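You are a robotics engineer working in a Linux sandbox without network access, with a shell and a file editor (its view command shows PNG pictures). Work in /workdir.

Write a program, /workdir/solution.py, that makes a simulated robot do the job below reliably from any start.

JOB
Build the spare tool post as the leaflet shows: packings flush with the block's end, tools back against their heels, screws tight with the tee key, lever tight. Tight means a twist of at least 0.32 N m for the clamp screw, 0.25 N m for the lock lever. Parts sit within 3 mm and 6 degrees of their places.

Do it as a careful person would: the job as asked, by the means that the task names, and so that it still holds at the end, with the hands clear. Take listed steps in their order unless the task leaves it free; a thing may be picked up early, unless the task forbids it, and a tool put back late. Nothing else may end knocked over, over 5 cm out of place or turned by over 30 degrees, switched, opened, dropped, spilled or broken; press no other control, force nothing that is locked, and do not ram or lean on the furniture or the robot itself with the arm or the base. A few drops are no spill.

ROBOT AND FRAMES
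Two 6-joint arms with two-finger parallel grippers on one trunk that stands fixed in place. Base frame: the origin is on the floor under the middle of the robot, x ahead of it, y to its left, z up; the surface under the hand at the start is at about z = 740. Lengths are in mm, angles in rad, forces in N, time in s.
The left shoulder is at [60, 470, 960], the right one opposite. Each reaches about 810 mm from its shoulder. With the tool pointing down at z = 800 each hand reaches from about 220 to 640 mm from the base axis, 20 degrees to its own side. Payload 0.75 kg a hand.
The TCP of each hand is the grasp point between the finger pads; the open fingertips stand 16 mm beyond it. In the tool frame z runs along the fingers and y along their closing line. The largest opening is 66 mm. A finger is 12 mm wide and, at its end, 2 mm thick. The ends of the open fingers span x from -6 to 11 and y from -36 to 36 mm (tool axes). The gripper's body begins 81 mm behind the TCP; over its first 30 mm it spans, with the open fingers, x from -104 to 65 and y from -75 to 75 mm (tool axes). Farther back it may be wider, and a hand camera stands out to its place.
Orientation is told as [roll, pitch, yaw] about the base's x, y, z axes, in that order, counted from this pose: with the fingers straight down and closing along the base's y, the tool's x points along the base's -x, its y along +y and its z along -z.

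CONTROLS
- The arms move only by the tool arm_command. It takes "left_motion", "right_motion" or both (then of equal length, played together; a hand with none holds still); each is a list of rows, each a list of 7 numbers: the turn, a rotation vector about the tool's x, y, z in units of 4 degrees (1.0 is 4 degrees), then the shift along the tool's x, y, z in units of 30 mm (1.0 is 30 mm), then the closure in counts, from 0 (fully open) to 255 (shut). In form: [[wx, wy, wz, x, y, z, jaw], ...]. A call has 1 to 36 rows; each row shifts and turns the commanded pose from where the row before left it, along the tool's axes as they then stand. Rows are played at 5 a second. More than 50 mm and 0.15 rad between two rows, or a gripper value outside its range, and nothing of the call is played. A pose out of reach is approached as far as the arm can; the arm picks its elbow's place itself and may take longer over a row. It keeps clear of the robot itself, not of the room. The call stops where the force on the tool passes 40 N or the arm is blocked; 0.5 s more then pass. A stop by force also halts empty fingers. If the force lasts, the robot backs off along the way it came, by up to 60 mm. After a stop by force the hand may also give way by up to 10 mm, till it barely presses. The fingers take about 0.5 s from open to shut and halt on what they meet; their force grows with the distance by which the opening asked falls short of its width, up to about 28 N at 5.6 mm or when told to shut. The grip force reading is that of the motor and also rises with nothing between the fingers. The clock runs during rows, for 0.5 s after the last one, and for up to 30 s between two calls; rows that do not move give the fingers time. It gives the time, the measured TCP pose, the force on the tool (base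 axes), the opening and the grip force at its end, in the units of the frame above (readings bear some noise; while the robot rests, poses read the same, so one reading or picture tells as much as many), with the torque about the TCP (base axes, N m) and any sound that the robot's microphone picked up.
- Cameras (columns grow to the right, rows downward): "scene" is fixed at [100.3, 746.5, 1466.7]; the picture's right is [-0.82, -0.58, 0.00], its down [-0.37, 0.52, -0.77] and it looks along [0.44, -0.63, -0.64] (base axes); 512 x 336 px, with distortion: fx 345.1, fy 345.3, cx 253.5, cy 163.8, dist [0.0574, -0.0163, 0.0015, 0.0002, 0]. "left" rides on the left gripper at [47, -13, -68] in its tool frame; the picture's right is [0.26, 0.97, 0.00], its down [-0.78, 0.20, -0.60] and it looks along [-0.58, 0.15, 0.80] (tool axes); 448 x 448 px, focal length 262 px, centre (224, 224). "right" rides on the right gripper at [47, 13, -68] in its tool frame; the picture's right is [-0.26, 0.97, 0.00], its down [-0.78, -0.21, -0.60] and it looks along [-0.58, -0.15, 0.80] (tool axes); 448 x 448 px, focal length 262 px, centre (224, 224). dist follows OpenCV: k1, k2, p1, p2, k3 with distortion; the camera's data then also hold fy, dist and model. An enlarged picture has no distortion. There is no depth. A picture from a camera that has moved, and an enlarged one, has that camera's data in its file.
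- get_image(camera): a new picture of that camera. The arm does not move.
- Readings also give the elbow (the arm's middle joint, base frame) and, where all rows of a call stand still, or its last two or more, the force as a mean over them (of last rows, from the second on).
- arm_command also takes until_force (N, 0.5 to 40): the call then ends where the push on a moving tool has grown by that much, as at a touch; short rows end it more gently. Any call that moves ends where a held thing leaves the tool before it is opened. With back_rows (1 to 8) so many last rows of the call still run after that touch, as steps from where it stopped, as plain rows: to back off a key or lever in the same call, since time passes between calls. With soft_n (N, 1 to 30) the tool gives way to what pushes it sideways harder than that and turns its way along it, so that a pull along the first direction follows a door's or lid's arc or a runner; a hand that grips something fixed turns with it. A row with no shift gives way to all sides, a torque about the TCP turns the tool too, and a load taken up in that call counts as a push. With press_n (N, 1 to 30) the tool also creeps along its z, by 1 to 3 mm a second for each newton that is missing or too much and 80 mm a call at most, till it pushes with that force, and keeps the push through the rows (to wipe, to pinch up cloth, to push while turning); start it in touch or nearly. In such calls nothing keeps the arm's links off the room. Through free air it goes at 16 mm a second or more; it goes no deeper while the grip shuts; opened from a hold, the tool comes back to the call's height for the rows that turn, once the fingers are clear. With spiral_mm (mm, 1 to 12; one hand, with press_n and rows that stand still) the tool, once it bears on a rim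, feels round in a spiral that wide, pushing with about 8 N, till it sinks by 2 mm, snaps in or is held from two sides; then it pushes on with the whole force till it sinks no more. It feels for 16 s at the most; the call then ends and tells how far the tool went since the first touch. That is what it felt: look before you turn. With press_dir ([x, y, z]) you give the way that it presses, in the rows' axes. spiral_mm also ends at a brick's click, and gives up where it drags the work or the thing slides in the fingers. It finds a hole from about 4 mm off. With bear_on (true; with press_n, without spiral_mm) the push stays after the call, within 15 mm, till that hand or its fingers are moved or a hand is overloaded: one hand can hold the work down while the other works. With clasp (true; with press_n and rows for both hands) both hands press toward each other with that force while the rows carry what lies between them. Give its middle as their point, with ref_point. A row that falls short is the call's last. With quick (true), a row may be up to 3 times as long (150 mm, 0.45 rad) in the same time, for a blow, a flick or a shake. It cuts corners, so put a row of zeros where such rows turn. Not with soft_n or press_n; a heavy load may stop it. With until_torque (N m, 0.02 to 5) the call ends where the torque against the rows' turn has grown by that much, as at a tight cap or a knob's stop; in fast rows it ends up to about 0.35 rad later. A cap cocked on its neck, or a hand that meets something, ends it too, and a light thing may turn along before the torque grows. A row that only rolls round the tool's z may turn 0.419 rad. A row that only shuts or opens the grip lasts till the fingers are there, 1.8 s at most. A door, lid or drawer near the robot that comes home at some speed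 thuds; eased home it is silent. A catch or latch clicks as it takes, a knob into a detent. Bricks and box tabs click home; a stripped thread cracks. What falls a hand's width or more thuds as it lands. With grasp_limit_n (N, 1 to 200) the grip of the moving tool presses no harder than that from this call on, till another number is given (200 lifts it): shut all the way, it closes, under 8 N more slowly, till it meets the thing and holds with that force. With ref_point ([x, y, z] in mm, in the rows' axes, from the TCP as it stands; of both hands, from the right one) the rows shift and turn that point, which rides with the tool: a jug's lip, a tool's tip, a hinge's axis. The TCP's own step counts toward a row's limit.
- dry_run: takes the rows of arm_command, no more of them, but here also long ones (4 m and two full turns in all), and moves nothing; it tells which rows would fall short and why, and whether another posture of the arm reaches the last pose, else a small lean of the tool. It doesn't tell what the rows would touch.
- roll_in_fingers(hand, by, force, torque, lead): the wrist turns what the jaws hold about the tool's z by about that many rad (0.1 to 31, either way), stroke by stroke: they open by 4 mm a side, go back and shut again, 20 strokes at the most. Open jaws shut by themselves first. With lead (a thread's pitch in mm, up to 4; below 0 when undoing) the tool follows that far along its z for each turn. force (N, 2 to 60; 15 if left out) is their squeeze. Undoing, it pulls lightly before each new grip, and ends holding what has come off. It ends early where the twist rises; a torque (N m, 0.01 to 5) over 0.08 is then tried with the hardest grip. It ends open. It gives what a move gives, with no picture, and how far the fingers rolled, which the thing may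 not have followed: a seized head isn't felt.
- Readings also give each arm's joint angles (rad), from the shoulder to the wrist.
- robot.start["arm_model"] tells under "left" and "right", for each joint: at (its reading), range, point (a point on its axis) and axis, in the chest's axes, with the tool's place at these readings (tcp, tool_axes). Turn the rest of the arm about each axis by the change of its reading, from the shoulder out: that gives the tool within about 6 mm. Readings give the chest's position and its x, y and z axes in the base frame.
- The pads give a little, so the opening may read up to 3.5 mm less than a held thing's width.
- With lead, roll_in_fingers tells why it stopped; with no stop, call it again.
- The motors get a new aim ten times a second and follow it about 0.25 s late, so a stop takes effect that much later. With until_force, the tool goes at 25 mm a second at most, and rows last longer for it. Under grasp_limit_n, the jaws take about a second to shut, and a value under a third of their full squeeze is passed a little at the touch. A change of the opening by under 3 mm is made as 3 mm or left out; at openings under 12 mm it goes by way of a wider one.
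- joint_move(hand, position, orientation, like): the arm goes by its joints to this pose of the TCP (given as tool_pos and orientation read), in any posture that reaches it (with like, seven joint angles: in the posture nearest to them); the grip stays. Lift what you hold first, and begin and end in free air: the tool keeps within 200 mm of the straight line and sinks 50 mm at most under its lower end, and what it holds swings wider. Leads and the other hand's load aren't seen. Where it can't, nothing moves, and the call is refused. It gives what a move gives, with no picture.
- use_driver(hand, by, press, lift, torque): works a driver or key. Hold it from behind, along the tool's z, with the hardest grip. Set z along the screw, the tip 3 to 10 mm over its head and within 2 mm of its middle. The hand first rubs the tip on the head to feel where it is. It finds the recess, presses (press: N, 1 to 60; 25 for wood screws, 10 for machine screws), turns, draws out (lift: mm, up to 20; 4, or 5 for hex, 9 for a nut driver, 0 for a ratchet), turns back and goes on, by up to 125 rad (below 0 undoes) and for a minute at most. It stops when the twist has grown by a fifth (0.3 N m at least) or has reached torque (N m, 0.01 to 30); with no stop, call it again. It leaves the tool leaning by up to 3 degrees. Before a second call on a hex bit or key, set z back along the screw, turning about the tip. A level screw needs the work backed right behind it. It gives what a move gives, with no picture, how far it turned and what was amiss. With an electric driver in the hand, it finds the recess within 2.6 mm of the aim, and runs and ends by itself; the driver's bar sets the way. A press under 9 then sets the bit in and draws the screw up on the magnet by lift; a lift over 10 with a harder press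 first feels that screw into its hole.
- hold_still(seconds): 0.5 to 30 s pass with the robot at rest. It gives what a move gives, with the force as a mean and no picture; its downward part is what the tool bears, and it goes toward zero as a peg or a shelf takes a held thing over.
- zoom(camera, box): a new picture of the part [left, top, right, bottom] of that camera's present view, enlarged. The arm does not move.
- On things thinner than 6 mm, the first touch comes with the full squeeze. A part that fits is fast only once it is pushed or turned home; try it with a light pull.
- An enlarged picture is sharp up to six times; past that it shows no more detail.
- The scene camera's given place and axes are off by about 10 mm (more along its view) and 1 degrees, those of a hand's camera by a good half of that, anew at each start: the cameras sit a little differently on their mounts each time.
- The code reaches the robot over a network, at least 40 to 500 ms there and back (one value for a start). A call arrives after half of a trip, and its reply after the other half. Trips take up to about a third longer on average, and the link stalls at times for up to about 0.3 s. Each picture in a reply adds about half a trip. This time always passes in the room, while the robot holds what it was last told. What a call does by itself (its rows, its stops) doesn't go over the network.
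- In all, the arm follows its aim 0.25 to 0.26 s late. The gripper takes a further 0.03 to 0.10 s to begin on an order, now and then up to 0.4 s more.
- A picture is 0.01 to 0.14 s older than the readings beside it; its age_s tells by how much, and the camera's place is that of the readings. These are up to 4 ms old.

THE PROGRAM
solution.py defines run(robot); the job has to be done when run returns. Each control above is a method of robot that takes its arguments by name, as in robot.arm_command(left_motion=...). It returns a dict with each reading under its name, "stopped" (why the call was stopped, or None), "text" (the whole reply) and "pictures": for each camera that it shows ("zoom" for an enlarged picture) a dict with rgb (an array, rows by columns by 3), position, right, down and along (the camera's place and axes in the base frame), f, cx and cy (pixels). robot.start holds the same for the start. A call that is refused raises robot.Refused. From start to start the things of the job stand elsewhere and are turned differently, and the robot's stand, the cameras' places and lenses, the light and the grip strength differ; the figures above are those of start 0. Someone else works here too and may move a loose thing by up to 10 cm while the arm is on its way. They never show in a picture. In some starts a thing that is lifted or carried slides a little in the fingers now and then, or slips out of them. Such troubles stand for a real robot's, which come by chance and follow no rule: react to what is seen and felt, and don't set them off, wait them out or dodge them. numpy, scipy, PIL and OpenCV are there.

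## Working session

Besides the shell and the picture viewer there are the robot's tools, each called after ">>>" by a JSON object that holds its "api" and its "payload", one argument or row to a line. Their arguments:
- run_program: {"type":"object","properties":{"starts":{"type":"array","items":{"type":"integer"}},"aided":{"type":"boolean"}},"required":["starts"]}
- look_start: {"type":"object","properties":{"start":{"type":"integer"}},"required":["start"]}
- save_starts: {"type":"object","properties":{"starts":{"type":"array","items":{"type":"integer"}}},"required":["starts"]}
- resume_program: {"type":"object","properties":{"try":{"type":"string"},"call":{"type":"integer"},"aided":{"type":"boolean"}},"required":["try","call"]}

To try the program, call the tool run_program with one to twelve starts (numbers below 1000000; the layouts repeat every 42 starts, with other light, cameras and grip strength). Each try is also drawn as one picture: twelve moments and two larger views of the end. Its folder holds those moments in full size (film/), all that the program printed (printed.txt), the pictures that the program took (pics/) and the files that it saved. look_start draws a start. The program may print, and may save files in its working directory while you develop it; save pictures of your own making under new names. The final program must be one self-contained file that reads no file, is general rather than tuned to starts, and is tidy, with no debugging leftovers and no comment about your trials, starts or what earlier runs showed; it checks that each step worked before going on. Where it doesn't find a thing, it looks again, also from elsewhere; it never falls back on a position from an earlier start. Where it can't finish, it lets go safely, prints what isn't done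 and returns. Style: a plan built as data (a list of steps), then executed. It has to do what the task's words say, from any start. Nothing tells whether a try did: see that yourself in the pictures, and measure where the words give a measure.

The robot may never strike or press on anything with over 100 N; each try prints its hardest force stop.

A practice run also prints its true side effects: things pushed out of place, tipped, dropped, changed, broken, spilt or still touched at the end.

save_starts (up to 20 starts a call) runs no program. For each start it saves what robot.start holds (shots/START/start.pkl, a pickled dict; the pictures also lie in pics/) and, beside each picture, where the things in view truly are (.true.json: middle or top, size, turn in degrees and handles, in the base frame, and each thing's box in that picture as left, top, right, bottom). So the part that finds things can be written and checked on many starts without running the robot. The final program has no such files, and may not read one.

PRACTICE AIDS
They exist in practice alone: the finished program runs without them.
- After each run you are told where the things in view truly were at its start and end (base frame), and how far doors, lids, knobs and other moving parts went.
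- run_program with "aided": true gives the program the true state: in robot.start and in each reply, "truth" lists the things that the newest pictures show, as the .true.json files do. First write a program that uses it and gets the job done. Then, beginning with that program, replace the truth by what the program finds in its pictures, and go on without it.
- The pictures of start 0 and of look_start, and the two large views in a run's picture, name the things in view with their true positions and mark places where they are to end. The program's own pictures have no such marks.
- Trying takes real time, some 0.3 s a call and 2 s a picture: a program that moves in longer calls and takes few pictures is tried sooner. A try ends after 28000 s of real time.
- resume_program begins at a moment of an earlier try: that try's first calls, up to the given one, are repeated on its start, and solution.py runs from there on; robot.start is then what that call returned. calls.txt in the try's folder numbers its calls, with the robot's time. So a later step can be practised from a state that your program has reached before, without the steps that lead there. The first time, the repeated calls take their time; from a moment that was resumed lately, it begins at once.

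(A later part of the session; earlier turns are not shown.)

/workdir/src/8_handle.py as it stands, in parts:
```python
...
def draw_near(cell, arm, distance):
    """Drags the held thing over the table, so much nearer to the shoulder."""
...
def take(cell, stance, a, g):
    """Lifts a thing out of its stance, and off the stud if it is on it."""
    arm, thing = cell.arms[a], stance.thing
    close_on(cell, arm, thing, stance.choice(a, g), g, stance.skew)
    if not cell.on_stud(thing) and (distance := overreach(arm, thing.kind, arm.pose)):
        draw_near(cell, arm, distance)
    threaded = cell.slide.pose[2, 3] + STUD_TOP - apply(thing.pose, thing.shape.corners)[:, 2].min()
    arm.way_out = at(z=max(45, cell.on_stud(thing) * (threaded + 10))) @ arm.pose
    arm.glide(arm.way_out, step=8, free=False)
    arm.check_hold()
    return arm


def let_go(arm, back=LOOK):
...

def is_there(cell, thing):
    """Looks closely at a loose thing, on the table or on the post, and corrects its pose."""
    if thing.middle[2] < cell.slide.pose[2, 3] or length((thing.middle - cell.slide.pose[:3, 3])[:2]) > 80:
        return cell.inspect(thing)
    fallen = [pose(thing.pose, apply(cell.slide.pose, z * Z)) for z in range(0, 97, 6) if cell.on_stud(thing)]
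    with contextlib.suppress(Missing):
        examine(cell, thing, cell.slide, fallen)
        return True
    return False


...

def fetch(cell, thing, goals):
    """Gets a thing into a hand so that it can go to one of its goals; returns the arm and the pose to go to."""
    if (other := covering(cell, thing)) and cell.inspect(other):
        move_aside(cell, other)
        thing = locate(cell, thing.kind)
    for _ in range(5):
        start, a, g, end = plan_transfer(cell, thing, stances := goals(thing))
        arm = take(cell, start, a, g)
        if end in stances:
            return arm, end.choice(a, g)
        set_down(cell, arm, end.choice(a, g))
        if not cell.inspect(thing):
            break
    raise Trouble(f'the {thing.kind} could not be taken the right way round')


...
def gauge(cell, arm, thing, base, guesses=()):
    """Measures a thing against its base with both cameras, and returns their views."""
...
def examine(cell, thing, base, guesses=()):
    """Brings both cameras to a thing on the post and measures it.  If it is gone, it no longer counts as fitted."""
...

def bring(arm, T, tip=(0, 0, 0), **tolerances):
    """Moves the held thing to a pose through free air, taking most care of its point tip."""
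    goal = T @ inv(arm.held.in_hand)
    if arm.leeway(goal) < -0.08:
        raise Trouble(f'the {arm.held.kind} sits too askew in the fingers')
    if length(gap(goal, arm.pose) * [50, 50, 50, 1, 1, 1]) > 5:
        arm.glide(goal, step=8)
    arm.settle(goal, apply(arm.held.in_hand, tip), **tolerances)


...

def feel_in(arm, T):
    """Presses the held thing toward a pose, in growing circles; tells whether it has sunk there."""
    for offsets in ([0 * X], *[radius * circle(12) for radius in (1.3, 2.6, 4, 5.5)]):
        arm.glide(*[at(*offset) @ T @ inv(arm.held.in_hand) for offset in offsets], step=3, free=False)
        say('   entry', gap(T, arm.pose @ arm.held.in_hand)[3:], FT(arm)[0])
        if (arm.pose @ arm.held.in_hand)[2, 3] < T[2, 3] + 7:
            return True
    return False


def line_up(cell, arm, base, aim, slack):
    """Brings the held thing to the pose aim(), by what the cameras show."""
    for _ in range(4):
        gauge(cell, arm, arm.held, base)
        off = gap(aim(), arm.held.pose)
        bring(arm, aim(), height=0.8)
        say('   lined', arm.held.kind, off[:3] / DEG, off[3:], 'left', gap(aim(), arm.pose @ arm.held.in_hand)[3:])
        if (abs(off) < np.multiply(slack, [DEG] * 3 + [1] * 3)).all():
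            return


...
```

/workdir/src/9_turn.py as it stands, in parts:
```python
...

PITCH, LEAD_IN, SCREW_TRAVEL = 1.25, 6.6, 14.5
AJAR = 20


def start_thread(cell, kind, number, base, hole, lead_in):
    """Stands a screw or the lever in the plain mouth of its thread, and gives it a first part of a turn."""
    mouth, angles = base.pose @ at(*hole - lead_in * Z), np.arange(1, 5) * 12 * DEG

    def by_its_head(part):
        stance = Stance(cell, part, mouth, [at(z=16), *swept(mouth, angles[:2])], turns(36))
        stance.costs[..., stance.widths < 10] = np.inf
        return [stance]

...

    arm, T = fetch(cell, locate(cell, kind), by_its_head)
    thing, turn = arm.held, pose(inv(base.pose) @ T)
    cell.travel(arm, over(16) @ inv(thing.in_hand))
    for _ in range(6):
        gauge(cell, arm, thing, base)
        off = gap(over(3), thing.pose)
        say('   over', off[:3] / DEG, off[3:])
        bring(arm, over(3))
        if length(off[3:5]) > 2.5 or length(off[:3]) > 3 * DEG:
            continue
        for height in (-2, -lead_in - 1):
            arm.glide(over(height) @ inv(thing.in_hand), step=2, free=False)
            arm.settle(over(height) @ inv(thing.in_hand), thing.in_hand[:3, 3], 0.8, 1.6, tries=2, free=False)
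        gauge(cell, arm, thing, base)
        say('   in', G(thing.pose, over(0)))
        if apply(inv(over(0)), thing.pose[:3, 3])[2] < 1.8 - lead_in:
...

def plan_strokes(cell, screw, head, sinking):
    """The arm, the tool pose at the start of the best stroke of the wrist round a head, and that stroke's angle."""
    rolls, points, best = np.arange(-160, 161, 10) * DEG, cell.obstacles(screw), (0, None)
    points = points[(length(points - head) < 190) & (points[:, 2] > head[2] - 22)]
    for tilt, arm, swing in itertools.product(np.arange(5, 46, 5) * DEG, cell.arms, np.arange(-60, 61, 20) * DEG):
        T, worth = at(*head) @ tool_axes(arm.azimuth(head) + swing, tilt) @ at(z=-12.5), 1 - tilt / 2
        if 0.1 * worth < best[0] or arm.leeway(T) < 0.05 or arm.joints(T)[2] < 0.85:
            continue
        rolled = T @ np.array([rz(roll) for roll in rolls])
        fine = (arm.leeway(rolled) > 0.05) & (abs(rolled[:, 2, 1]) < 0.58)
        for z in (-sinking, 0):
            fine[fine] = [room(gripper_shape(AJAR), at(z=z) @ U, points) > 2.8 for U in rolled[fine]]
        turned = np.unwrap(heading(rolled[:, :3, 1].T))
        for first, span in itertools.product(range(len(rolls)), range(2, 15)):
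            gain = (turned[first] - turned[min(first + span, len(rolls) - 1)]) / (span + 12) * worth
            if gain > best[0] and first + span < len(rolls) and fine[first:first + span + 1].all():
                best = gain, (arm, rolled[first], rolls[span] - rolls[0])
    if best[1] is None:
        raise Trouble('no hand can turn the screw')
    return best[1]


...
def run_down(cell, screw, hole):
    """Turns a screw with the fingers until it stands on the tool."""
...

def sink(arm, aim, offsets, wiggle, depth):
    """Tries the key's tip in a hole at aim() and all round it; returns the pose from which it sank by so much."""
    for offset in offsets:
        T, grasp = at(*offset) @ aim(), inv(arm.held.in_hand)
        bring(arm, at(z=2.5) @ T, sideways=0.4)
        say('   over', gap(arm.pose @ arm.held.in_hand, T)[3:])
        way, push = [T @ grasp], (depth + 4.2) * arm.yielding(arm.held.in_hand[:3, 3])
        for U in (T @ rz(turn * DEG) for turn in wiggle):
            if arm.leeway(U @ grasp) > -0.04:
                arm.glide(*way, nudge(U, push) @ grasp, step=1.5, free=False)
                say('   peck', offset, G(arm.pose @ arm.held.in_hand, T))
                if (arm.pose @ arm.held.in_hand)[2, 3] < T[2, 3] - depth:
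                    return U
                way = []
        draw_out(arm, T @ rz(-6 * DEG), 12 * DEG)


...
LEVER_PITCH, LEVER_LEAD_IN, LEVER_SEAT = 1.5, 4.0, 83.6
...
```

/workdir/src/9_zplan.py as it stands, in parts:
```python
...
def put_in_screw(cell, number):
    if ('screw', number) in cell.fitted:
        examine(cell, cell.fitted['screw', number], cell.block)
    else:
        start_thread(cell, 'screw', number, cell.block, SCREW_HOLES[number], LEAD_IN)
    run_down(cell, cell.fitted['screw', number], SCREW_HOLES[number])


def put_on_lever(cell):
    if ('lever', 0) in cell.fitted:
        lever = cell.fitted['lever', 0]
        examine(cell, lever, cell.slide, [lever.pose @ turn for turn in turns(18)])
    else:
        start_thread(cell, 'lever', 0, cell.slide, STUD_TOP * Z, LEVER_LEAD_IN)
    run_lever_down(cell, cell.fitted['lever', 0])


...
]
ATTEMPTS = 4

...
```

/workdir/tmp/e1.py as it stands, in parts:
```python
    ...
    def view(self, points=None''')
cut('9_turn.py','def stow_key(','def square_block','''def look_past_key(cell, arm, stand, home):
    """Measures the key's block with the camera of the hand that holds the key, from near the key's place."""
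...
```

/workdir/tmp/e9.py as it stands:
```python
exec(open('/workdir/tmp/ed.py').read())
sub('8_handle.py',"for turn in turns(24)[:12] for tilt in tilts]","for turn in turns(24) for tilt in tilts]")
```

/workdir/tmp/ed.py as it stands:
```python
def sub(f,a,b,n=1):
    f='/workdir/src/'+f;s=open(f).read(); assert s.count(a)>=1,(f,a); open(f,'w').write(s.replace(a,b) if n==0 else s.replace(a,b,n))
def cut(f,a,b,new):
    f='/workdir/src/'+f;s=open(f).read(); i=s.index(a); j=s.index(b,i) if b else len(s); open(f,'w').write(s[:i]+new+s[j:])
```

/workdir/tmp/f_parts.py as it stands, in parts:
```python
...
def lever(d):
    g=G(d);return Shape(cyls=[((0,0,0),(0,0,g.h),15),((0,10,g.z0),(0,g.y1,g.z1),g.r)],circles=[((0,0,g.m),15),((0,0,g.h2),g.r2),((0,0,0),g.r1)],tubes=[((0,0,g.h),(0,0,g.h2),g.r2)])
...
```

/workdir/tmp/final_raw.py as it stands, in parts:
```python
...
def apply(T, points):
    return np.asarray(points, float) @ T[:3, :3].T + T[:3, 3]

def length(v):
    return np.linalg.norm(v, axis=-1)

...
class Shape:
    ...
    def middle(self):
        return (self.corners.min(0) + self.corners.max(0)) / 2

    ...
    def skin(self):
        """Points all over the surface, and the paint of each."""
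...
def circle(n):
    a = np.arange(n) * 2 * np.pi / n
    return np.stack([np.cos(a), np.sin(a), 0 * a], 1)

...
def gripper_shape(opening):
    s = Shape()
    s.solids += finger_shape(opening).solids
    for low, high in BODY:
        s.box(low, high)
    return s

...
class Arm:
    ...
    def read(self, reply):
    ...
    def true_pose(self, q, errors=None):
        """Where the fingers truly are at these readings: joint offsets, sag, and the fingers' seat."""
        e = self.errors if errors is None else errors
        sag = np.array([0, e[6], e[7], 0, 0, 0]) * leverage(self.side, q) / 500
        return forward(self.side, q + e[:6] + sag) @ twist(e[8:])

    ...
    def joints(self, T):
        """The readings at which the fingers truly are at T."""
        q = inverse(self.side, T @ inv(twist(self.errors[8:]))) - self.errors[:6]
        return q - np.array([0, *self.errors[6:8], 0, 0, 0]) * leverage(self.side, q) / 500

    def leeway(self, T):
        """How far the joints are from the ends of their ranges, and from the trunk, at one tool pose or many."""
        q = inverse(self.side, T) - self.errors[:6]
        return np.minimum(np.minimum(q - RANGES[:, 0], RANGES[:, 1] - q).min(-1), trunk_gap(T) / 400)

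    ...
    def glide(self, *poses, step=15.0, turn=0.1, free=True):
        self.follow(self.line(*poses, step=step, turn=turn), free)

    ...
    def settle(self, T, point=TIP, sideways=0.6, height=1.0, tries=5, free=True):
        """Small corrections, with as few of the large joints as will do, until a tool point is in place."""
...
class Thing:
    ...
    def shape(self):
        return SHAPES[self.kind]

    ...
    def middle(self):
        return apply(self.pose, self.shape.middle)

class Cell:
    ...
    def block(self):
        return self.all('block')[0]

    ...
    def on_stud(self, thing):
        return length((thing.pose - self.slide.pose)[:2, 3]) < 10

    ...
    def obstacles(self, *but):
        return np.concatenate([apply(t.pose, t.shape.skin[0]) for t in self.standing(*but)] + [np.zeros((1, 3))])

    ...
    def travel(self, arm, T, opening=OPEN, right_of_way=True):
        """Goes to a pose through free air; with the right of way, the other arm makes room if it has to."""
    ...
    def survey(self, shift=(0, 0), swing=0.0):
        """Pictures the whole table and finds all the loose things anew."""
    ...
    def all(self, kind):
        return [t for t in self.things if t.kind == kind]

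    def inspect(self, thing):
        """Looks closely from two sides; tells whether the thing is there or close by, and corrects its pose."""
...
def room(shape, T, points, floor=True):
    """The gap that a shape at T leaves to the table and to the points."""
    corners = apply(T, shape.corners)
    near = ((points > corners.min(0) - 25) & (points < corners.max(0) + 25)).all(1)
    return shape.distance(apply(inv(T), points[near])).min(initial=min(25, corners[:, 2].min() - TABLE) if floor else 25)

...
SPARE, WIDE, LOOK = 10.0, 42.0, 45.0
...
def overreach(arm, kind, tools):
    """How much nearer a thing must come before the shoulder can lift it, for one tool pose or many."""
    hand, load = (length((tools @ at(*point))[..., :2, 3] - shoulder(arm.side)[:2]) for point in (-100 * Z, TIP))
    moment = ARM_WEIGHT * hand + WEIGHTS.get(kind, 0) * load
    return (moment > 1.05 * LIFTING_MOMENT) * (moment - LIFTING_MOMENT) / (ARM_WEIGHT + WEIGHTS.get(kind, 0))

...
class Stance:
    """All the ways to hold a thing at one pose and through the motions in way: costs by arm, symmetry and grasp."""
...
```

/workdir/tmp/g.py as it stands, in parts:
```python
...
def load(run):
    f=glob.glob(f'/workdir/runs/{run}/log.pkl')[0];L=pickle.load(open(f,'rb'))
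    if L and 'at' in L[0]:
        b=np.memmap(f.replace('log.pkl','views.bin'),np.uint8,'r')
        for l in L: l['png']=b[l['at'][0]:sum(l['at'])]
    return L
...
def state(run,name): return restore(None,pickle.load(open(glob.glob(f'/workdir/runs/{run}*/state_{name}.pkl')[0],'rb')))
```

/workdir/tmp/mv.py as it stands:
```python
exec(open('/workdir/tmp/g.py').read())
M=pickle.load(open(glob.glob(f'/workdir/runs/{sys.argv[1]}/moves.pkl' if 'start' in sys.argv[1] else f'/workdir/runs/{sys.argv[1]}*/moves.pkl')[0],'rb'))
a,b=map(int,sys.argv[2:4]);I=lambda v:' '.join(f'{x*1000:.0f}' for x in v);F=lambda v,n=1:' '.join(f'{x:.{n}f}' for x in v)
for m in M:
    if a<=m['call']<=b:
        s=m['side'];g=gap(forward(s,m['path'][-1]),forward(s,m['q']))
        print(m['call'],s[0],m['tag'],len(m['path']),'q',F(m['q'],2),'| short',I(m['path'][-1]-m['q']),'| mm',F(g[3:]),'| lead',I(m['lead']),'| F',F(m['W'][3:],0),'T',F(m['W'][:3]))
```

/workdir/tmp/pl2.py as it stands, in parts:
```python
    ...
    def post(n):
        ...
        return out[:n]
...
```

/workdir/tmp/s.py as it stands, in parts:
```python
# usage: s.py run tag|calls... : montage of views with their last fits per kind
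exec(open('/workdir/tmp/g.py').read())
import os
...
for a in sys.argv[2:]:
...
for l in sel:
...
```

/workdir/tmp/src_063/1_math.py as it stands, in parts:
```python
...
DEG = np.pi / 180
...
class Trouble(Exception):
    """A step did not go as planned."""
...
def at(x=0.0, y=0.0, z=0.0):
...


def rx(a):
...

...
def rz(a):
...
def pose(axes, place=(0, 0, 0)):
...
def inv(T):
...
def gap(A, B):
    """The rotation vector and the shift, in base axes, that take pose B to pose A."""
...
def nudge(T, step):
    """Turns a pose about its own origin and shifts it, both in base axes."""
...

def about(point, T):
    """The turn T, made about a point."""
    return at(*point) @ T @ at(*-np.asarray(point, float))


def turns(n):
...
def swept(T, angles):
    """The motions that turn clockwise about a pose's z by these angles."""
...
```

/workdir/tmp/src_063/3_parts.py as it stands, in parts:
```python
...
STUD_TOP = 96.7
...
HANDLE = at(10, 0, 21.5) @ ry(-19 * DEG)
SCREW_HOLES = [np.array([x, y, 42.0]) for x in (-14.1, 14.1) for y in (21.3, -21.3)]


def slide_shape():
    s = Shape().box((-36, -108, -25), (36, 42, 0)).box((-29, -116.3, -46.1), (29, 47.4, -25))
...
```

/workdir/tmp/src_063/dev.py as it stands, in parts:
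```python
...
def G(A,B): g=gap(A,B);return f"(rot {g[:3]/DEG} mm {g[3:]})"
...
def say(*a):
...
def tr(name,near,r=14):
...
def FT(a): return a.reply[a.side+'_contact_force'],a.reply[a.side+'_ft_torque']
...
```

View /workdir/tmp/m.png

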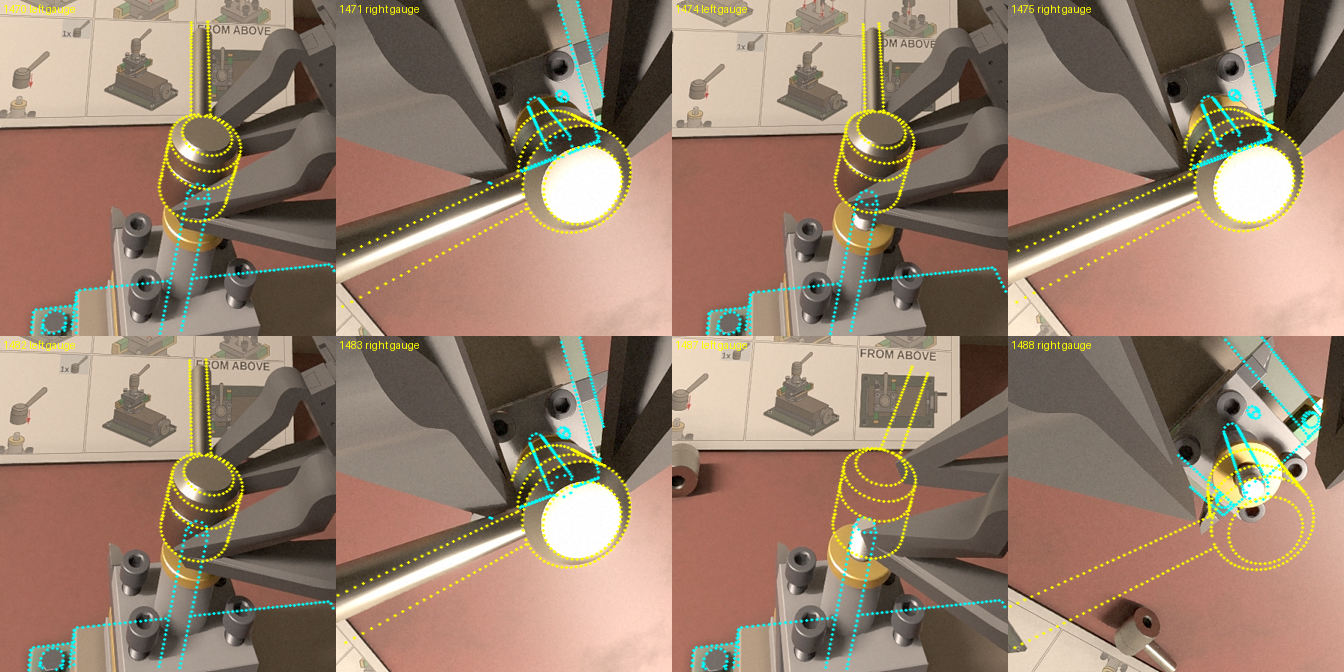

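```bash
cd /workdir && for d in runs/06[345]_*; do awk '/run the lever/{f=1} !f' $d/log.txt | grep -E "   in " | sed 's/.*mm \[//; s/\].*//' | awk '{printf "%.1f ", $3}'; done; echo; python tmp/mv.py 065_start20 592 616 | cut -c1-170 | grep " l ";  S=0.75 C=4 python tmp/s.py 065_start20 590-612
```

```text
-7.2 -6.0 -7.2 -7.2 -7.1 -6.8 -7.2 -7.2 -7.3 -7.0 -7.8 -7.1 -7.5 -7.1 -6.3 -6.7 -7.2 -7.6 -7.7 -6.7 -6.1 -6.0 -7.1 -5.2 -7.4 -7.1 -7.2 -6.7 1.8 -7.0 -7.1 -7.2 -7.2 -0.1 -7.1 -7.2 -7.0 -7.2 -6.9 -7.9 -7.2 -7.2 -6.8 -7.1 -7.5 -7.3 -7.3 -7.2 -7.1 -7.3 -7.1 -7.0 -7.6 -7.4 -7.5 -7.0 -7.3 -7.4 -7.3 -6.7 -7.0 -6.4 -7.0 -7.1 -7.0 -7.1 -7.6 -0.3 -7.2 -7.3 -5.2 0.0 -7.2 -7.0 -7.1 -6.8 -6.5 -7.1 -5.2 -8.0 -6.1 -7.3 -7.2 -7.7 -6.9 -7.2 -7.0 -7.3 -1.9 -7.0 -7.2 -7.0 -6.2 -6.3 -7.5 -7.3 -7.5 -7.7 
593 l  16 q 0.88 0.51 1.65 -0.47 0.79 1.20 | short 2 -0 2 3 3 -1 | mm -1.6 0.3 -0.7 | lead -0 6 -4 2 -2 -1 | F -2 1 -1 T -0.2 -0.1 -0.1
597 l  2 q 0.89 0.53 1.62 -0.49 0.79 1.23 | short 5 6 -3 -5 -8 4 | mm -0.5 -3.7 -1.4 | lead 0 6 -4 3 -1 -1 | F -4 7 -0 T -0.0 -0.1 -0.0
598 l  1 q 0.89 0.53 1.62 -0.48 0.79 1.22 | short 3 2 1 1 -14 -1 | mm -0.5 -3.3 -1.0 | lead 2 8 -4 1 -3 0 | F -8 11 4 T -0.2 -0.2 -0.2
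599 l  1 q 0.89 0.54 1.62 -0.49 0.79 1.24 | short 4 2 0 4 -12 -7 | mm -1.4 -3.6 -1.2 | lead 2 8 -4 2 -6 -0 | F -8 12 9 T -0.3 -0.1 -0.1
600 l  1 q 0.89 0.53 1.62 -0.48 0.78 1.23 | short 3 1 -0 5 -11 -8 | mm -1.1 -3.4 -0.5 | lead 3 9 -4 3 -9 -2 | F -8 12 7 T -0.3 -0.2 -0.1
601 l  1 q 0.89 0.53 1.62 -0.49 0.78 1.23 | short 7 4 -0 -5 -9 3 | mm -1.5 -3.7 -1.3 | lead 3 9 -4 4 -12 -4 | F -6 11 3 T -0.3 -0.1 -0.1
602 l  1 q 0.89 0.53 1.62 -0.49 0.78 1.23 | short 6 3 -0 -1 -9 -1 | mm -1.7 -3.6 -1.3 | lead 5 10 -4 3 -14 -3 | F -4 7 7 T -0.0 -0.0 0.1
605 l  1 q 0.89 0.53 1.63 -0.50 0.77 1.21 | short 2 4 -4 4 -14 -6 | mm 0.2 -4.3 -0.9 | lead 2 8 -4 1 -3 0 | F -7 9 7 T -0.0 -0.1 -0.0
606 l  1 q 0.88 0.53 1.64 -0.49 0.75 1.20 | short 4 4 -3 -3 -12 1 | mm -0.0 -3.9 -0.8 | lead 2 8 -5 3 -6 -2 | F -6 7 4 T -0.1 0.0 -0.0
607 l  1 q 0.88 0.53 1.64 -0.48 0.75 1.18 | short 3 2 -1 0 -15 3 | mm -0.0 -3.6 -0.6 | lead 2 8 -6 2 -9 -1 | F -12 14 9 T -0.5 -0.3 -0.2
608 l  1 q 0.88 0.52 1.64 -0.47 0.74 1.18 | short 3 1 -1 0 -13 -2 | mm -0.1 -3.5 -0.0 | lead 2 8 -6 2 -12 -1 | F -7 8 10 T 0.0 -0.1 -0.0
609 l  1 q 0.88 0.52 1.64 -0.48 0.74 1.19 | short 3 3 -2 -1 -11 -7 | mm -0.3 -3.5 -0.7 | lead 2 8 -6 2 -15 -1 | F -11 11 10 T -0.4 -0.1 -0.1
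612 l  1 q 0.88 0.52 1.65 -0.48 0.74 1.18 | short 2 4 -3 3 -14 -7 | mm 0.1 -4.1 -0.7 | lead 2 8 -4 1 -3 0 | F -3 4 7 T 0.1 0.0 0.0
613 l  1 q 0.87 0.52 1.65 -0.47 0.73 1.16 | short 4 4 -1 -4 -14 12 | mm -0.1 -3.9 -0.8 | lead 2 9 -4 2 -6 -2 | F -10 10 8 T -0.1 -0.1 -0.1
614 l  1 q 0.87 0.52 1.65 -0.48 0.73 1.18 | short 4 4 -1 -3 -14 -5 | mm -0.4 -4.0 -0.9 | lead 2 10 -4 1 -9 1 | F -6 8 10 T -0.2 0.1 0.0
615 l  1 q 0.88 0.52 1.65 -0.48 0.73 1.19 | short 4 5 -3 -0 -11 -8 | mm -0.3 -4.0 -1.0 | lead 3 10 -4 1 -12 0 | F -7 8 10 T -0.3 0.0 -0.1
616 l  1 q 0.87 0.52 1.65 -0.47 0.72 1.17 | short 4 4 -2 -2 -11 -0 | mm -0.2 -3.8 -0.7 | lead 4 12 -4 1 -15 -2 | F -8 9 10 T 0.0 0.1 0.0
```

View /workdir/tmp/m.png

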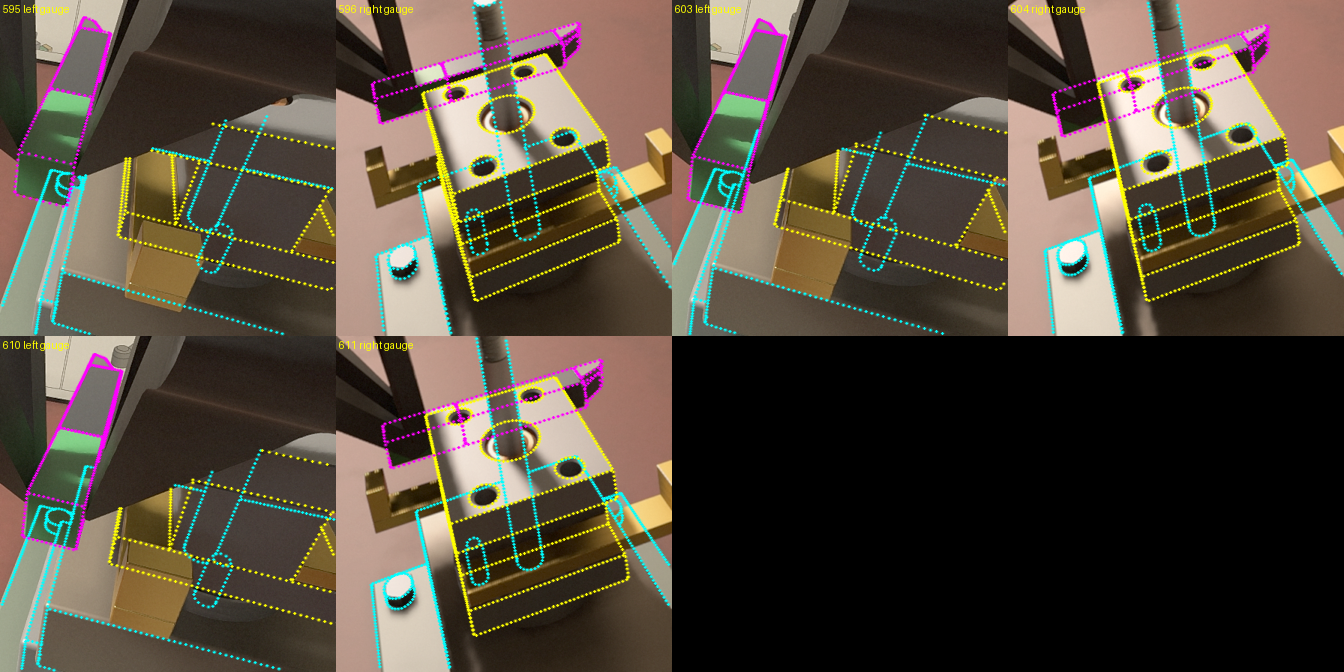

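```bash
cd /workdir && cat > tmp/t3.py <<'EOF'
exec(open('/workdir/tmp/g.py').read())
import os,re
for d in sorted(glob.glob('runs/06[45]_*')):
    run=d[5:];M=pickle.load(open(d+'/moves.pkl','rb'))
    if not os.path.exists(d+'/state_5.pkl'): continue
    c=state(run,5);arms={a.side:a for a in c.arms}
    steps=[(int(l.split()[0]),l.split('#####')[1].strip()) for l in open(d+'/log.txt') if '#####' in l]
    first=[n for n,s in steps if 'packing 1' in s][0]
    ps=apply(c.slide.pose,c.slide.shape.skin[0]);pb=apply(c.block.pose,c.block.shape.skin[0]);out={}
    for m in M:
        name=[s for n,s in steps if n<m['call']][-1]
        if 'square' in name: continue
        T=arms[m['side']].true_pose(m['path'][-1])
        if length(T[:3,3]-c.slide.middle)>260: continue
        g=[room(gripper_shape(12),T,ps,False),room(gripper_shape(12),T,pb,False) if m['call']>first else 25]
        if min(g)<-1.5:
            o=out.setdefault((name,'sb'[int(np.argmin(g))]),[0,0,0]);o[0]=min(o[0],min(g));o[1]=max(o[1],length(m['W'][3:]));o[2]+=1
    print(run,'; '.join(f'{k[0]} {k[1]} {v[0]:.1f} F{v[1]:.0f} n{v[2]}' for k,v in out.items()))
EOF
python tmp/t3.py
```

```text
064_start126 
064_start129 
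064_start133 
064_start134 
064_start136 
064_start138 
064_start139 put the ring on s -2.1 F2 n1
064_start140 
064_start142 
065_start20 put tool 1 in b -2.1 F22 n21
065_start21 
065_start22 
065_start23 
065_start24 run screw 4 down s -8.5 F2 n1
065_start25 
065_start26 run screw 4 down s -15.6 F14 n7
065_start28 put the ring on s -1.8 F3 n1; run screw 4 down s -3.3 F7 n1
065_start29 
```

```bash
cd /workdir && cat tmp/drops.py | head -30; python tmp/drops.py 2>&1 | cut -c1-150 | tail -60
```

```text
import glob,re,numpy as np
n=0
for f in sorted(glob.glob('runs/0[56]*/log.txt')):
    L=open(f).read().split('\n');out=[];n+=1
    for i,l in enumerate(L):
        m=re.search(r'Slip: the (\w+) is not in the fingers',l)
        if m:
            k=m[1];res='?'
            for l2 in L[i+1:]:
                m2=re.search(r'inspect %s True \[(\S+) (\S+) (\S+)'%k,l2)
                if m2:
                    x,y=float(m2[1]),float(m2[2]);res=f'({x:.0f},{y:.0f}) r{np.hypot(x-60,abs(y)-470):.0f}';break
                if '#####' in l2: res='next';break
            out.append(f'{k}{res}')
    if out: print(f[5:-8],*out)
print(n)
058_start10 key?
058_start2 tool(501,285) r478
060_start10 lever? lever? lever? lever?
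061_start42 lever?
061_start50 packing?
061_start54 levernext levernext levernext
062_start100 tool(466,465) r406 packing(351,381) r305
062_start84 toolnext packingnext
062_start85 keynext tool(789,199) r778 packing(439,439) r381
062_start86 tool(510,353) r465 tool(417,545) r365 packing(464,414) r408
062_start87 keynext tool(581,552) r528 tool(360,211) r397 packing(646,623) r605
062_start89 tool(443,428) r385 packing(392,452) r332
062_start91 tool(675,378) r622 packing(328,301) r317
062_start94 key(412,344) r374 tool(327,220) r366 packing(301,207) r356
062_start95 key(294,-493) r235 tool(431,433) r372 packing(360,206) r400
062_start96 keynext tool(571,451) r511 tool(550,424) r492 packing(655,446) r596 packing(653,441) r594
063_start126 ring(518,506) r459 block(612,177) r625
063_start133 block(481,64) r585
063_start134 lever(708,-159) r719
063_start140 ring(365,80) r495 ring(379,64) r516 ring(396,53) r535 ring?
063_start142 ring(561,120) r611 block(296,186) r370 packing(413,420) r356
064_start126 ringnext screw(377,-261) r380 screw(416,4) r587
064_start127 ring(659,-57) r728
065_start20 ring(324,120) r438 tool(433,195) r464
065_start22 screw(431,-236) r439 screw(431,-228) r443
065_start24 packing(350,381) r304
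065_start26 block(316,239) r345 packing(314,609) r289 screw(314,-196) r374
065_start27 ring?
065_start29 tool(514,431) r455 screw(415,-88) r522 washer(558,-190) r572
68
```

```bash
cd /workdir && for s in 20 22 24 26 29; do ./L 065_start$s | grep -E "TB|#####|SOUND" | grep -B1 -E "TB|SOUND" | grep -v "^--" | cut -c1-150 | grep -v "follow,send"; done; sed -n '/^def refine/,/^def shows/p' src/2_vision.py
```

```text
 117 288s ##### put the ring on
   TB put_on_stud,thread_on,fetch,take,close_on,check_hold Slip: the ring is not in the fingers
 317 758s ##### put packing 2 in
   TB put_in_slot,slide_in,fetch,set_down,find_in_hand Trouble: the packing is not seen in the fingers
 576 1381s ##### put tool 1 in
   TB put_in_slot,slide_in Trouble: the tool does not go into its slot
   TB put_in_slot,slide_in,travel,arrive,follow,check_hold Slip: the tool is not in the fingers
 520 1076s ##### run screw 1 down
   TB put_in_screw,start_thread,fetch,take,glide,follow,check_hold Slip: the screw is not in the fingers
   TB put_in_screw,start_thread,fetch,take,glide,follow,check_hold Slip: the screw is not in the fingers
 182 398s ##### put packing 1 in
   TB put_in_slot,slide_in,fetch,take,glide,follow,check_hold Slip: the packing is not in the fingers
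 863 1993s ##### run screw 4 down
   TB put_in_screw,start_thread,gauge,find_in_hand Trouble: the screw is not seen in the fingers
 104 259s ##### put the ring on
   TB put_on_stud,thread_on,fetch,take,close_on Trouble: the ring is not where it was
 187 476s ##### put the block on
   TB put_on_stud,thread_on,fetch,take,glide,follow,check_hold Slip: the block is not in the fingers
 311 756s ##### put packing 2 in
   TB put_in_slot,slide_in,travel,arrive,follow,check_hold Slip: the packing is not in the fingers
 815 1971s ##### run screw 3 down
   TB put_in_screw,start_thread,fetch,set_down,travel,arrive,follow,check_hold Slip: the screw is not in the fingers
 996 2451s ##### run screw 4 down
   TB put_in_screw,start_thread,gauge,put_in_screw,examine,put_in_screw,start_thread,locate Trouble: no screw is found
   TB put_in_screw,start_thread,locate Trouble: no screw is found
 100 221s ##### put the ring on
   TB put_on_stud,thread_on,fetch,take,close_on Trouble: the ring is not where it was
 457 952s ##### put tool 2 in
   TB put_in_slot,slide_in,fetch,take,glide,follow,check_hold Slip: the tool is not in the fingers
 539 1130s ##### run screw 1 down
   TB put_in_screw,start_thread,fetch,take,glide,follow,check_hold Slip: the screw is not in the fingers
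1387 3092s ##### put the washer on
   TB put_on_stud,thread_on,fetch,take,glide,follow,check_hold Slip: the washer is not in the fingers
1440 3206s ##### run the lever down
1485 3291s SOUND ['heard: thud']
def refine(shape, start, prior, views, widths=(8, 5, 3, 2, 1.3, 1), pivot=None):
    """Fits a shape's edges to the views.  The prior tells how well start is known, about the pivot."""
    to_pivot = np.eye(4) if pivot is None else at(*apply(inv(start), pivot))
    first = T = start @ to_pivot
    for width in widths:
        rows, offsets, strengths = [], [], []
        for view in views:
            points, u, normals = view.outline(shape, T @ inv(to_pivot))
            if len(points) < 3:
                continue
            P = apply(inv(view.camera), points)
            pull = view.f / P[:, 2:] * np.c_[normals, -(normals * P[:, :2]).sum(1) / P[:, 2]] @ view.camera[:3, :3].T
            rows.append(np.c_[np.cross(points - T[:3, 3], pull), pull])
            for store, found in zip((offsets, strengths), view.crossings(u, normals, int(3 * width + 2))):
                store.append(found)
        if sum(map(len, rows)) < 8:
            return Fit(start, np.zeros((6, 6)), 0.0, 0)
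        J, offsets, strengths = (np.concatenate(part) for part in (rows, offsets, strengths))
        step, so_far = np.zeros(6), gap(T, first)
        for _ in range(4):
            votes = strengths * np.exp(-0.5 * ((offsets - (J @ step)[:, None]) / width) ** 2)
            total = votes.sum(1)
            weights = total / (total + 0.25) / (2 * width) ** 2
            information = J.T @ (J * weights[:, None])
            wanted = (votes * offsets).sum(1) / (total + 1e-9)
            step = np.linalg.solve(information + prior, J.T @ (weights * wanted) - prior @ so_far)
        T = nudge(T, step)
    score = (strengths * np.exp(-0.5 * ((offsets - (J @ step)[:, None]) / 1.5) ** 2)).max(1).mean()
    return Fit(T @ inv(to_pivot), information, score, len(J))
```

```bash
cd /workdir && python - <<'EOF'
import sys; sys.path.insert(0,'tmp')
from ed import sub,cut
import re
sub('1_math.py','''def about(point, T):''','''def levelled(T):
    """A pose that leans a little, turned about its own origin so that its z is vertical."""
    return nudge(T, np.r_[np.cross(T[:3, 2] * np.sign(T[2, 2]), Z), 0, 0, 0])


def about(point, T):''')
sub('8_handle.py','''    if not cell.on_stud(thing) and (distance := overreach(arm, thing.kind, arm.pose)):
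        draw_near(cell, arm, distance)
''','''    if cell.on_stud(thing):
        arm.glide(levelled(thing.pose) @ inv(thing.in_hand), free=False)
    elif distance := overreach(arm, thing.kind, arm.pose):
        draw_near(cell, arm, distance)
''')
cut('8_handle.py','def is_there(cell, thing):','def fetch(cell','''def perches(cell, kind, axes):
    """Poses at which a part that was let go over the post, turned about so, may have come to rest on it."""
    if kind == 'screw':
        holes = [hole for number, hole in enumerate(SCREW_HOLES) if (kind, number) not in cell.fitted]
        return [cell.block.pose @ at(*hole - LEAD_IN * Z) for hole in holes]
    leans = [at()] + [turn @ rx(12 * DEG) @ inv(turn) for turn in turns(6)]
    return [pose(T @ levelled(axes), apply(cell.slide.pose, z * Z)) for z in range(0, 97, 6) for T in leans if kind in BORED]


def is_there(cell, thing):
    """Looks closely at a loose thing, on the table or on the post, and corrects its pose."""
    if thing.middle[2] < cell.slide.pose[2, 3] or length((thing.middle - cell.slide.pose[:3, 3])[:2]) > 80:
        return cell.inspect(thing)
    with contextlib.suppress(Missing):
        examine(cell, thing, cell.slide, perches(cell, thing.kind, thing.pose))
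        return True
    return False


def locate(cell, kind):
    """A loose thing of this kind, freshly looked at.  It is sought all over the table, and then on the post."""
    for shift, swing in (((0, 0), 0.0), ((40, -50), 0.5), ((-20, 50), -0.5), (None, None)):
        loose = [t for t in cell.all(kind) if not t.mounted]
        thing = min(loose, key=lambda t: length(t.middle - cell.slide.middle) / 100 - t.middle[2], default=None)
        if thing and is_there(cell, thing):
            return thing
        if shift:
            cell.survey(shift, swing)
            cell.fallen.add(kind)
    if (poses := perches(cell, kind, at())) and is_there(cell, thing := Thing(kind, poses[len(poses) // 2])):
        cell.things = [t for t in cell.things if t not in loose] + [thing]
        return thing
    raise Trouble(f'no {kind} is found')


''')
sub('3_parts.py','''SCREW_HOLES = [np.array([x, y, 42.0]) for x in (-14.1, 14.1) for y in (21.3, -21.3)]
''','''SCREW_HOLES = [np.array([x, y, 42.0]) for x in (-14.1, 14.1) for y in (21.3, -21.3)]
PITCH, LEAD_IN, SCREW_TRAVEL = 1.25, 6.6, 14.5
BORED = 'sleeve', 'ring', 'block', 'collar', 'washer'
''')
sub('9_turn.py','''PITCH, LEAD_IN, SCREW_TRAVEL = 1.25, 6.6, 14.5
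''','')
sub('8_handle.py','''def bring(arm, T, tip=(0, 0, 0), **tolerances):
    """Moves the held thing to a pose through free air, taking most care of its point tip."""
    goal = T @ inv(arm.held.in_hand)
    if arm.leeway(goal) < -0.08:
''','''def can_bring(cell, arm, T):
    """Tells whether the hand still has reach and room, with the thing at T as it now sits in the fingers."""
    goal = T @ inv(arm.held.in_hand)
    return arm.leeway(goal) > -0.08 and room(gripper_shape(round(arm.width)), goal, cell.obstacles()) > -4


def bring(cell, arm, T, **tolerances):
    """Moves the held thing to a pose through free air, taking most care of its origin."""
    goal = T @ inv(arm.held.in_hand)
    if not can_bring(cell, arm, T):
''')
sub('8_handle.py','arm.settle(goal, apply(arm.held.in_hand, tip), **tolerances)','arm.settle(goal, arm.held.in_hand[:3, 3], **tolerances)')
cut('8_handle.py','def feel_in(arm, T):','def line_up(','''def feel_in(arm, T):
    """Presses the held thing toward a pose, in growing circles; tells whether it has sunk there and slides on."""
    def sinks(way):
        arm.glide(*[U @ inv(arm.held.in_hand) for U in way], step=3, free=False)
        say('   entry', gap(way[-1], arm.pose @ arm.held.in_hand)[3:], FT(arm)[0])
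        return (arm.pose @ arm.held.in_hand)[2, 3] < way[-1][2, 3] + 6

    circles = [[T]] + [[at(*offset) @ T for offset in radius * circle(12)] for radius in (1.3, 2.6, 4, 5.5)]
    return any(map(sinks, circles)) and sinks([at(z=-6) @ T])


''')
for f in ('8_handle.py','9_turn.py'):
    s=open('src/'+f).read();s=s.replace(' bring(arm, ',' bring(cell, arm, ').replace('sink(arm, ','sink(cell, arm, ');open('src/'+f,'w').write(s)
cut('9_turn.py','def start_thread(','def plan_strokes(','''def start_thread(cell, kind, number, base, hole, lead_in, rub=0.0):
    """Stands a screw or the lever in the plain mouth of its thread, rubbing so wide, and gives it a part of a turn."""
    mouth, angles = base.pose @ at(*hole - lead_in * Z), np.arange(5) * 12 * DEG

    def by_its_head(part):
        stance = Stance(cell, part, mouth, [at(z=16), *swept(mouth, angles[1:3])], turns(36))
        stance.costs[..., stance.widths < 10] = np.inf
        return [stance]

    def over(height):
        return base.pose @ at(*hole + height * Z) @ turn

    def free(U):
        near = arm.leeway(U) > 0 and abs(arm.joints(U) - arm.q).max() < 1.5
        return near and room(gripper_shape(round(arm.width + SPARE)), U, cell.obstacles()) > 0.8

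    arm, T = fetch(cell, locate(cell, kind), by_its_head)
    thing, turn, pressed = arm.held, pose(inv(base.pose) @ T), -lead_in - 2 - 2 * rub
    cell.travel(arm, over(16) @ inv(thing.in_hand))
    for _ in range(6):
        gauge(cell, arm, thing, base)
        off = gap(over(3), thing.pose)
        say('   over', off[:3] / DEG, off[3:])
        bring(cell, arm, over(3))
        if length(off[3:5]) > 2.5 or length(off[:3]) > 3 * DEG:
            continue
        for height in (-2, -lead_in - 1):
            arm.glide(over(height) @ inv(thing.in_hand), step=2, free=False)
            arm.settle(over(height) @ inv(thing.in_hand), thing.in_hand[:3, 3], 0.8, 1.6, tries=2, free=False)
        if rub:
            arm.glide(*[at(*aside) @ over(pressed) @ inv(thing.in_hand) for aside in (*rub * circle(8), 0 * X)], free=False)
        gauge(cell, arm, thing, base)
        say('   in', G(thing.pose, over(0)))
        if apply(inv(over(0)), thing.pose[:3, 3])[2] < -0.75 * lead_in:
            way = [over(pressed) @ rz(-angle) @ inv(thing.in_hand) for angle in angles]
            if can_bring(cell, arm, over(pressed)):
                arm.glide(way[0], *itertools.takewhile(free, way[1:]), free=False)
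            thing.mounted, cell.fitted[kind, number] = True, thing
            let_go(arm, 20)
            thing.pose = pose(levelled(thing.pose), over(-lead_in)[:3, 3])
            gauge(cell, arm, thing, base)
            say('   started', G(thing.pose, over(0)), tr(kind, thing.middle, 40))
            return
        bring(cell, arm, over(5))
    raise Trouble(f'the {kind} does not go onto its thread')


''')
sub('9_zplan.py','''    if ('screw', number) in cell.fitted:
        examine(cell, cell.fitted['screw', number], cell.block)
    else:
        start_thread(cell, 'screw', number, cell.block, SCREW_HOLES[number], LEAD_IN)
    run_down(cell, cell.fitted['screw', number], SCREW_HOLES[number])
''','''    hole = SCREW_HOLES[number]
    if ('screw', number) in cell.fitted:
        depths = np.linspace(LEAD_IN, SCREW_TRAVEL, 5)
        examine(cell, cell.fitted['screw', number], cell.block, [cell.block.pose @ at(*hole - d * Z) for d in depths])
    else:
        start_thread(cell, 'screw', number, cell.block, hole, LEAD_IN)
    run_down(cell, cell.fitted['screw', number], hole)
''')
sub('9_zplan.py','''        lever = cell.fitted['lever', 0]
        examine(cell, lever, cell.slide, [lever.pose @ turn for turn in turns(18)])
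''','''        heights = np.linspace(STUD_TOP - LEVER_LEAD_IN, LEVER_SEAT, 3)
        guesses = [cell.slide.pose @ at(z=height) @ turn for height in heights for turn in turns(18)]
        examine(cell, cell.fitted['lever', 0], cell.slide, guesses)
''')
sub('9_zplan.py',"STUD_TOP * Z, LEVER_LEAD_IN)","STUD_TOP * Z, LEVER_LEAD_IN, rub=1.3)")
sub('9_zplan.py',"ATTEMPTS = 4","ATTEMPTS = 6")
EOF
grep -n "bring(" src/*.py | cut -c1-150; ./L 065_start24 863 910 | cut -c1-170; S=0.75 C=4 python tmp/s.py 065_start24 876-910
```

```text
src/8_handle.py:308:def can_bring(cell, arm, T):
src/8_handle.py:314:def bring(cell, arm, T, **tolerances):
src/8_handle.py:317:    if not can_bring(cell, arm, T):
src/8_handle.py:351:        bring(cell, arm, aim(), height=0.8)
src/8_handle.py:425:            bring(cell, arm, seat(ahead, y, lift), height=0.6, tries=3, free=False)
src/8_handle.py:435:            bring(cell, arm, seat(end, 0.2, lift / 2), tries=3, free=False)
src/9_turn.py:31:        bring(cell, arm, over(3))
src/9_turn.py:43:            if can_bring(cell, arm, over(pressed)):
src/9_turn.py:51:        bring(cell, arm, over(5))
src/9_turn.py:196:        bring(cell, arm, at(z=2.5) @ T, sideways=0.4)
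/workdir/runs/065_start24
 863 1993s ran 0.04 None None
 863 1993s ##### run screw 4 down
 867 2004s look screw 1.32 [425.5 -326.6 744.0 | -0.0 82.2 132.0]
 867 2004s inspect screw True [425.5 -326.6 744.0 | -0.0 82.2 132.0] (rot [0.7 0.58 4.24] mm [1.94 2.27 0.13])
 878 2042s take screw right skew 56 moved (rot [0.05 0.05 -0.11] mm [-0.35 -0.99 -0.28]) opening 13.7 of 13 tilt 14 score 0.52
 883 2057s over [-0.18 -1.42 -0.17] [2.8 -1.73 -11.58]
 887 2065s over [3.47 -1.88 0.34] [0.27 -1.44 0.02]
 895 2076s over [3.73 0.11 0.18] [-0.77 -1.3 -1.]
   TB put_in_screw,start_thread,gauge,find_in_hand Trouble: the screw is not seen in the fingers
```

View /workdir/tmp/m.png

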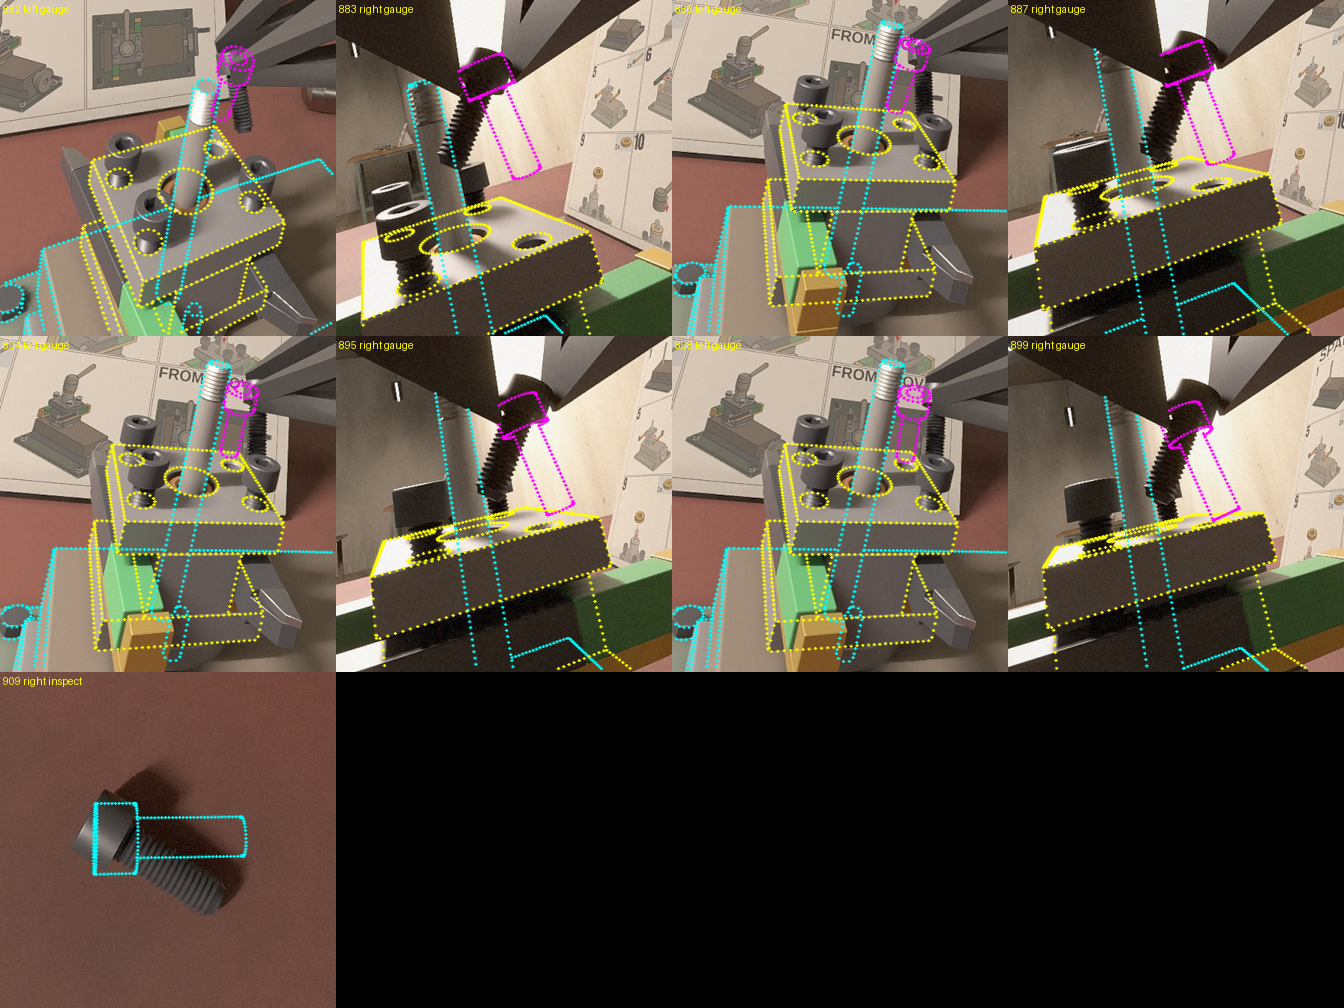

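```bash
cd /workdir && cat > tmp/t4.py <<'EOF'
import pickle,glob,numpy as np,collections
S=collections.defaultdict(list)
W={'screw':13,'ring':54,'tool':12,'packing':12,'lever':30,'washer':28,'collar':24,'sleeve':18,'block':54,'key':14}
for d in sorted(glob.glob('runs/06[45]_*')):
    for l in pickle.load(open(d+'/log.pkl','rb')):
        if l['tag'] not in('gauge','set_down') or l['opening']>57: continue
        for k in W:
            f=[f[2] for f in l['fits'] if f[0]==k and np.linalg.norm(f[4][:3,3]-l['pose'][:3,3])<(110 if k=='key' else 62)]
            if f and -4<l['opening']-W[k]<2.5 and l['fits'][-1][0]==k: S[k].append((round(max(f),2),d[5:8]+d[14:],l['call']))
for k,v in S.items(): v.sort();print(k,len(v),'median',v[len(v)//2][0],' '.join(f'{a}@{b}:{c}' for a,b,c in v[:7]))
EOF
python tmp/t4.py; grep -h "take .* skew" runs/06[2345]_*/log.txt | awk '{print $4,$7}' | sed 's/-//' | sort | uniq -c | awk '$3>0{printf "%s %s x%s; ",$2,$3,$1}'
```

```text
sleeve 43 median 0.64 0.48@064133:110 0.53@064133:92 0.57@06525:118 0.6@064140:96 0.61@064133:100 0.61@064134:94 0.61@064136:122
ring 63 median 0.73 0.53@06523:131 0.54@06525:163 0.6@064139:115 0.62@064134:137 0.63@064139:135 0.63@06521:140 0.63@06528:138
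block 57 median 0.69 0.54@06520:262 0.58@06529:221 0.6@06526:218 0.61@06523:184 0.62@06520:252 0.65@064136:207 0.65@064139:176
packing 147 median 0.77 0.21@064142:406 0.22@06520:869 0.22@06522:510 0.28@06520:342 0.3@064134:475 0.45@064133:599 0.48@06521:399
tool 100 median 0.69 0.52@064133:576 0.55@06521:353 0.57@064133:583 0.59@064136:406 0.61@06526:497 0.62@064136:466 0.62@06521:346
screw 224 median 0.61 0.29@06524:899 0.3@06524:887 0.32@06524:895 0.33@06524:883 0.37@064129:746 0.38@06524:635 0.42@064136:531
key 97 median 0.79 0.63@064139:1073 0.66@06521:965 0.69@064139:1017 0.71@064142:956 0.71@06521:1029 0.71@06525:1062 0.71@06525:1074
collar 35 median 0.7 0.5@064140:1275 0.53@06520:1601 0.57@064139:1229 0.6@06521:1155 0.6@06525:1236 0.61@064134:1178 0.61@06522:1277
washer 33 median 0.75 0.62@064139:1260 0.67@064136:1261 0.68@06528:1139 0.69@06525:1269 0.71@06521:1193 0.72@064133:1629 0.72@064136:1273
lever 53 median 0.56 0.48@06524:1737 0.5@064136:1340 0.5@06520:1689 0.5@06521:1214 0.5@06522:1354 0.5@06522:1360 0.51@064136:1330
lever 28 x2; packing 56 x1; screw 14 x1; screw 56 x1; tool 42 x2; 
```

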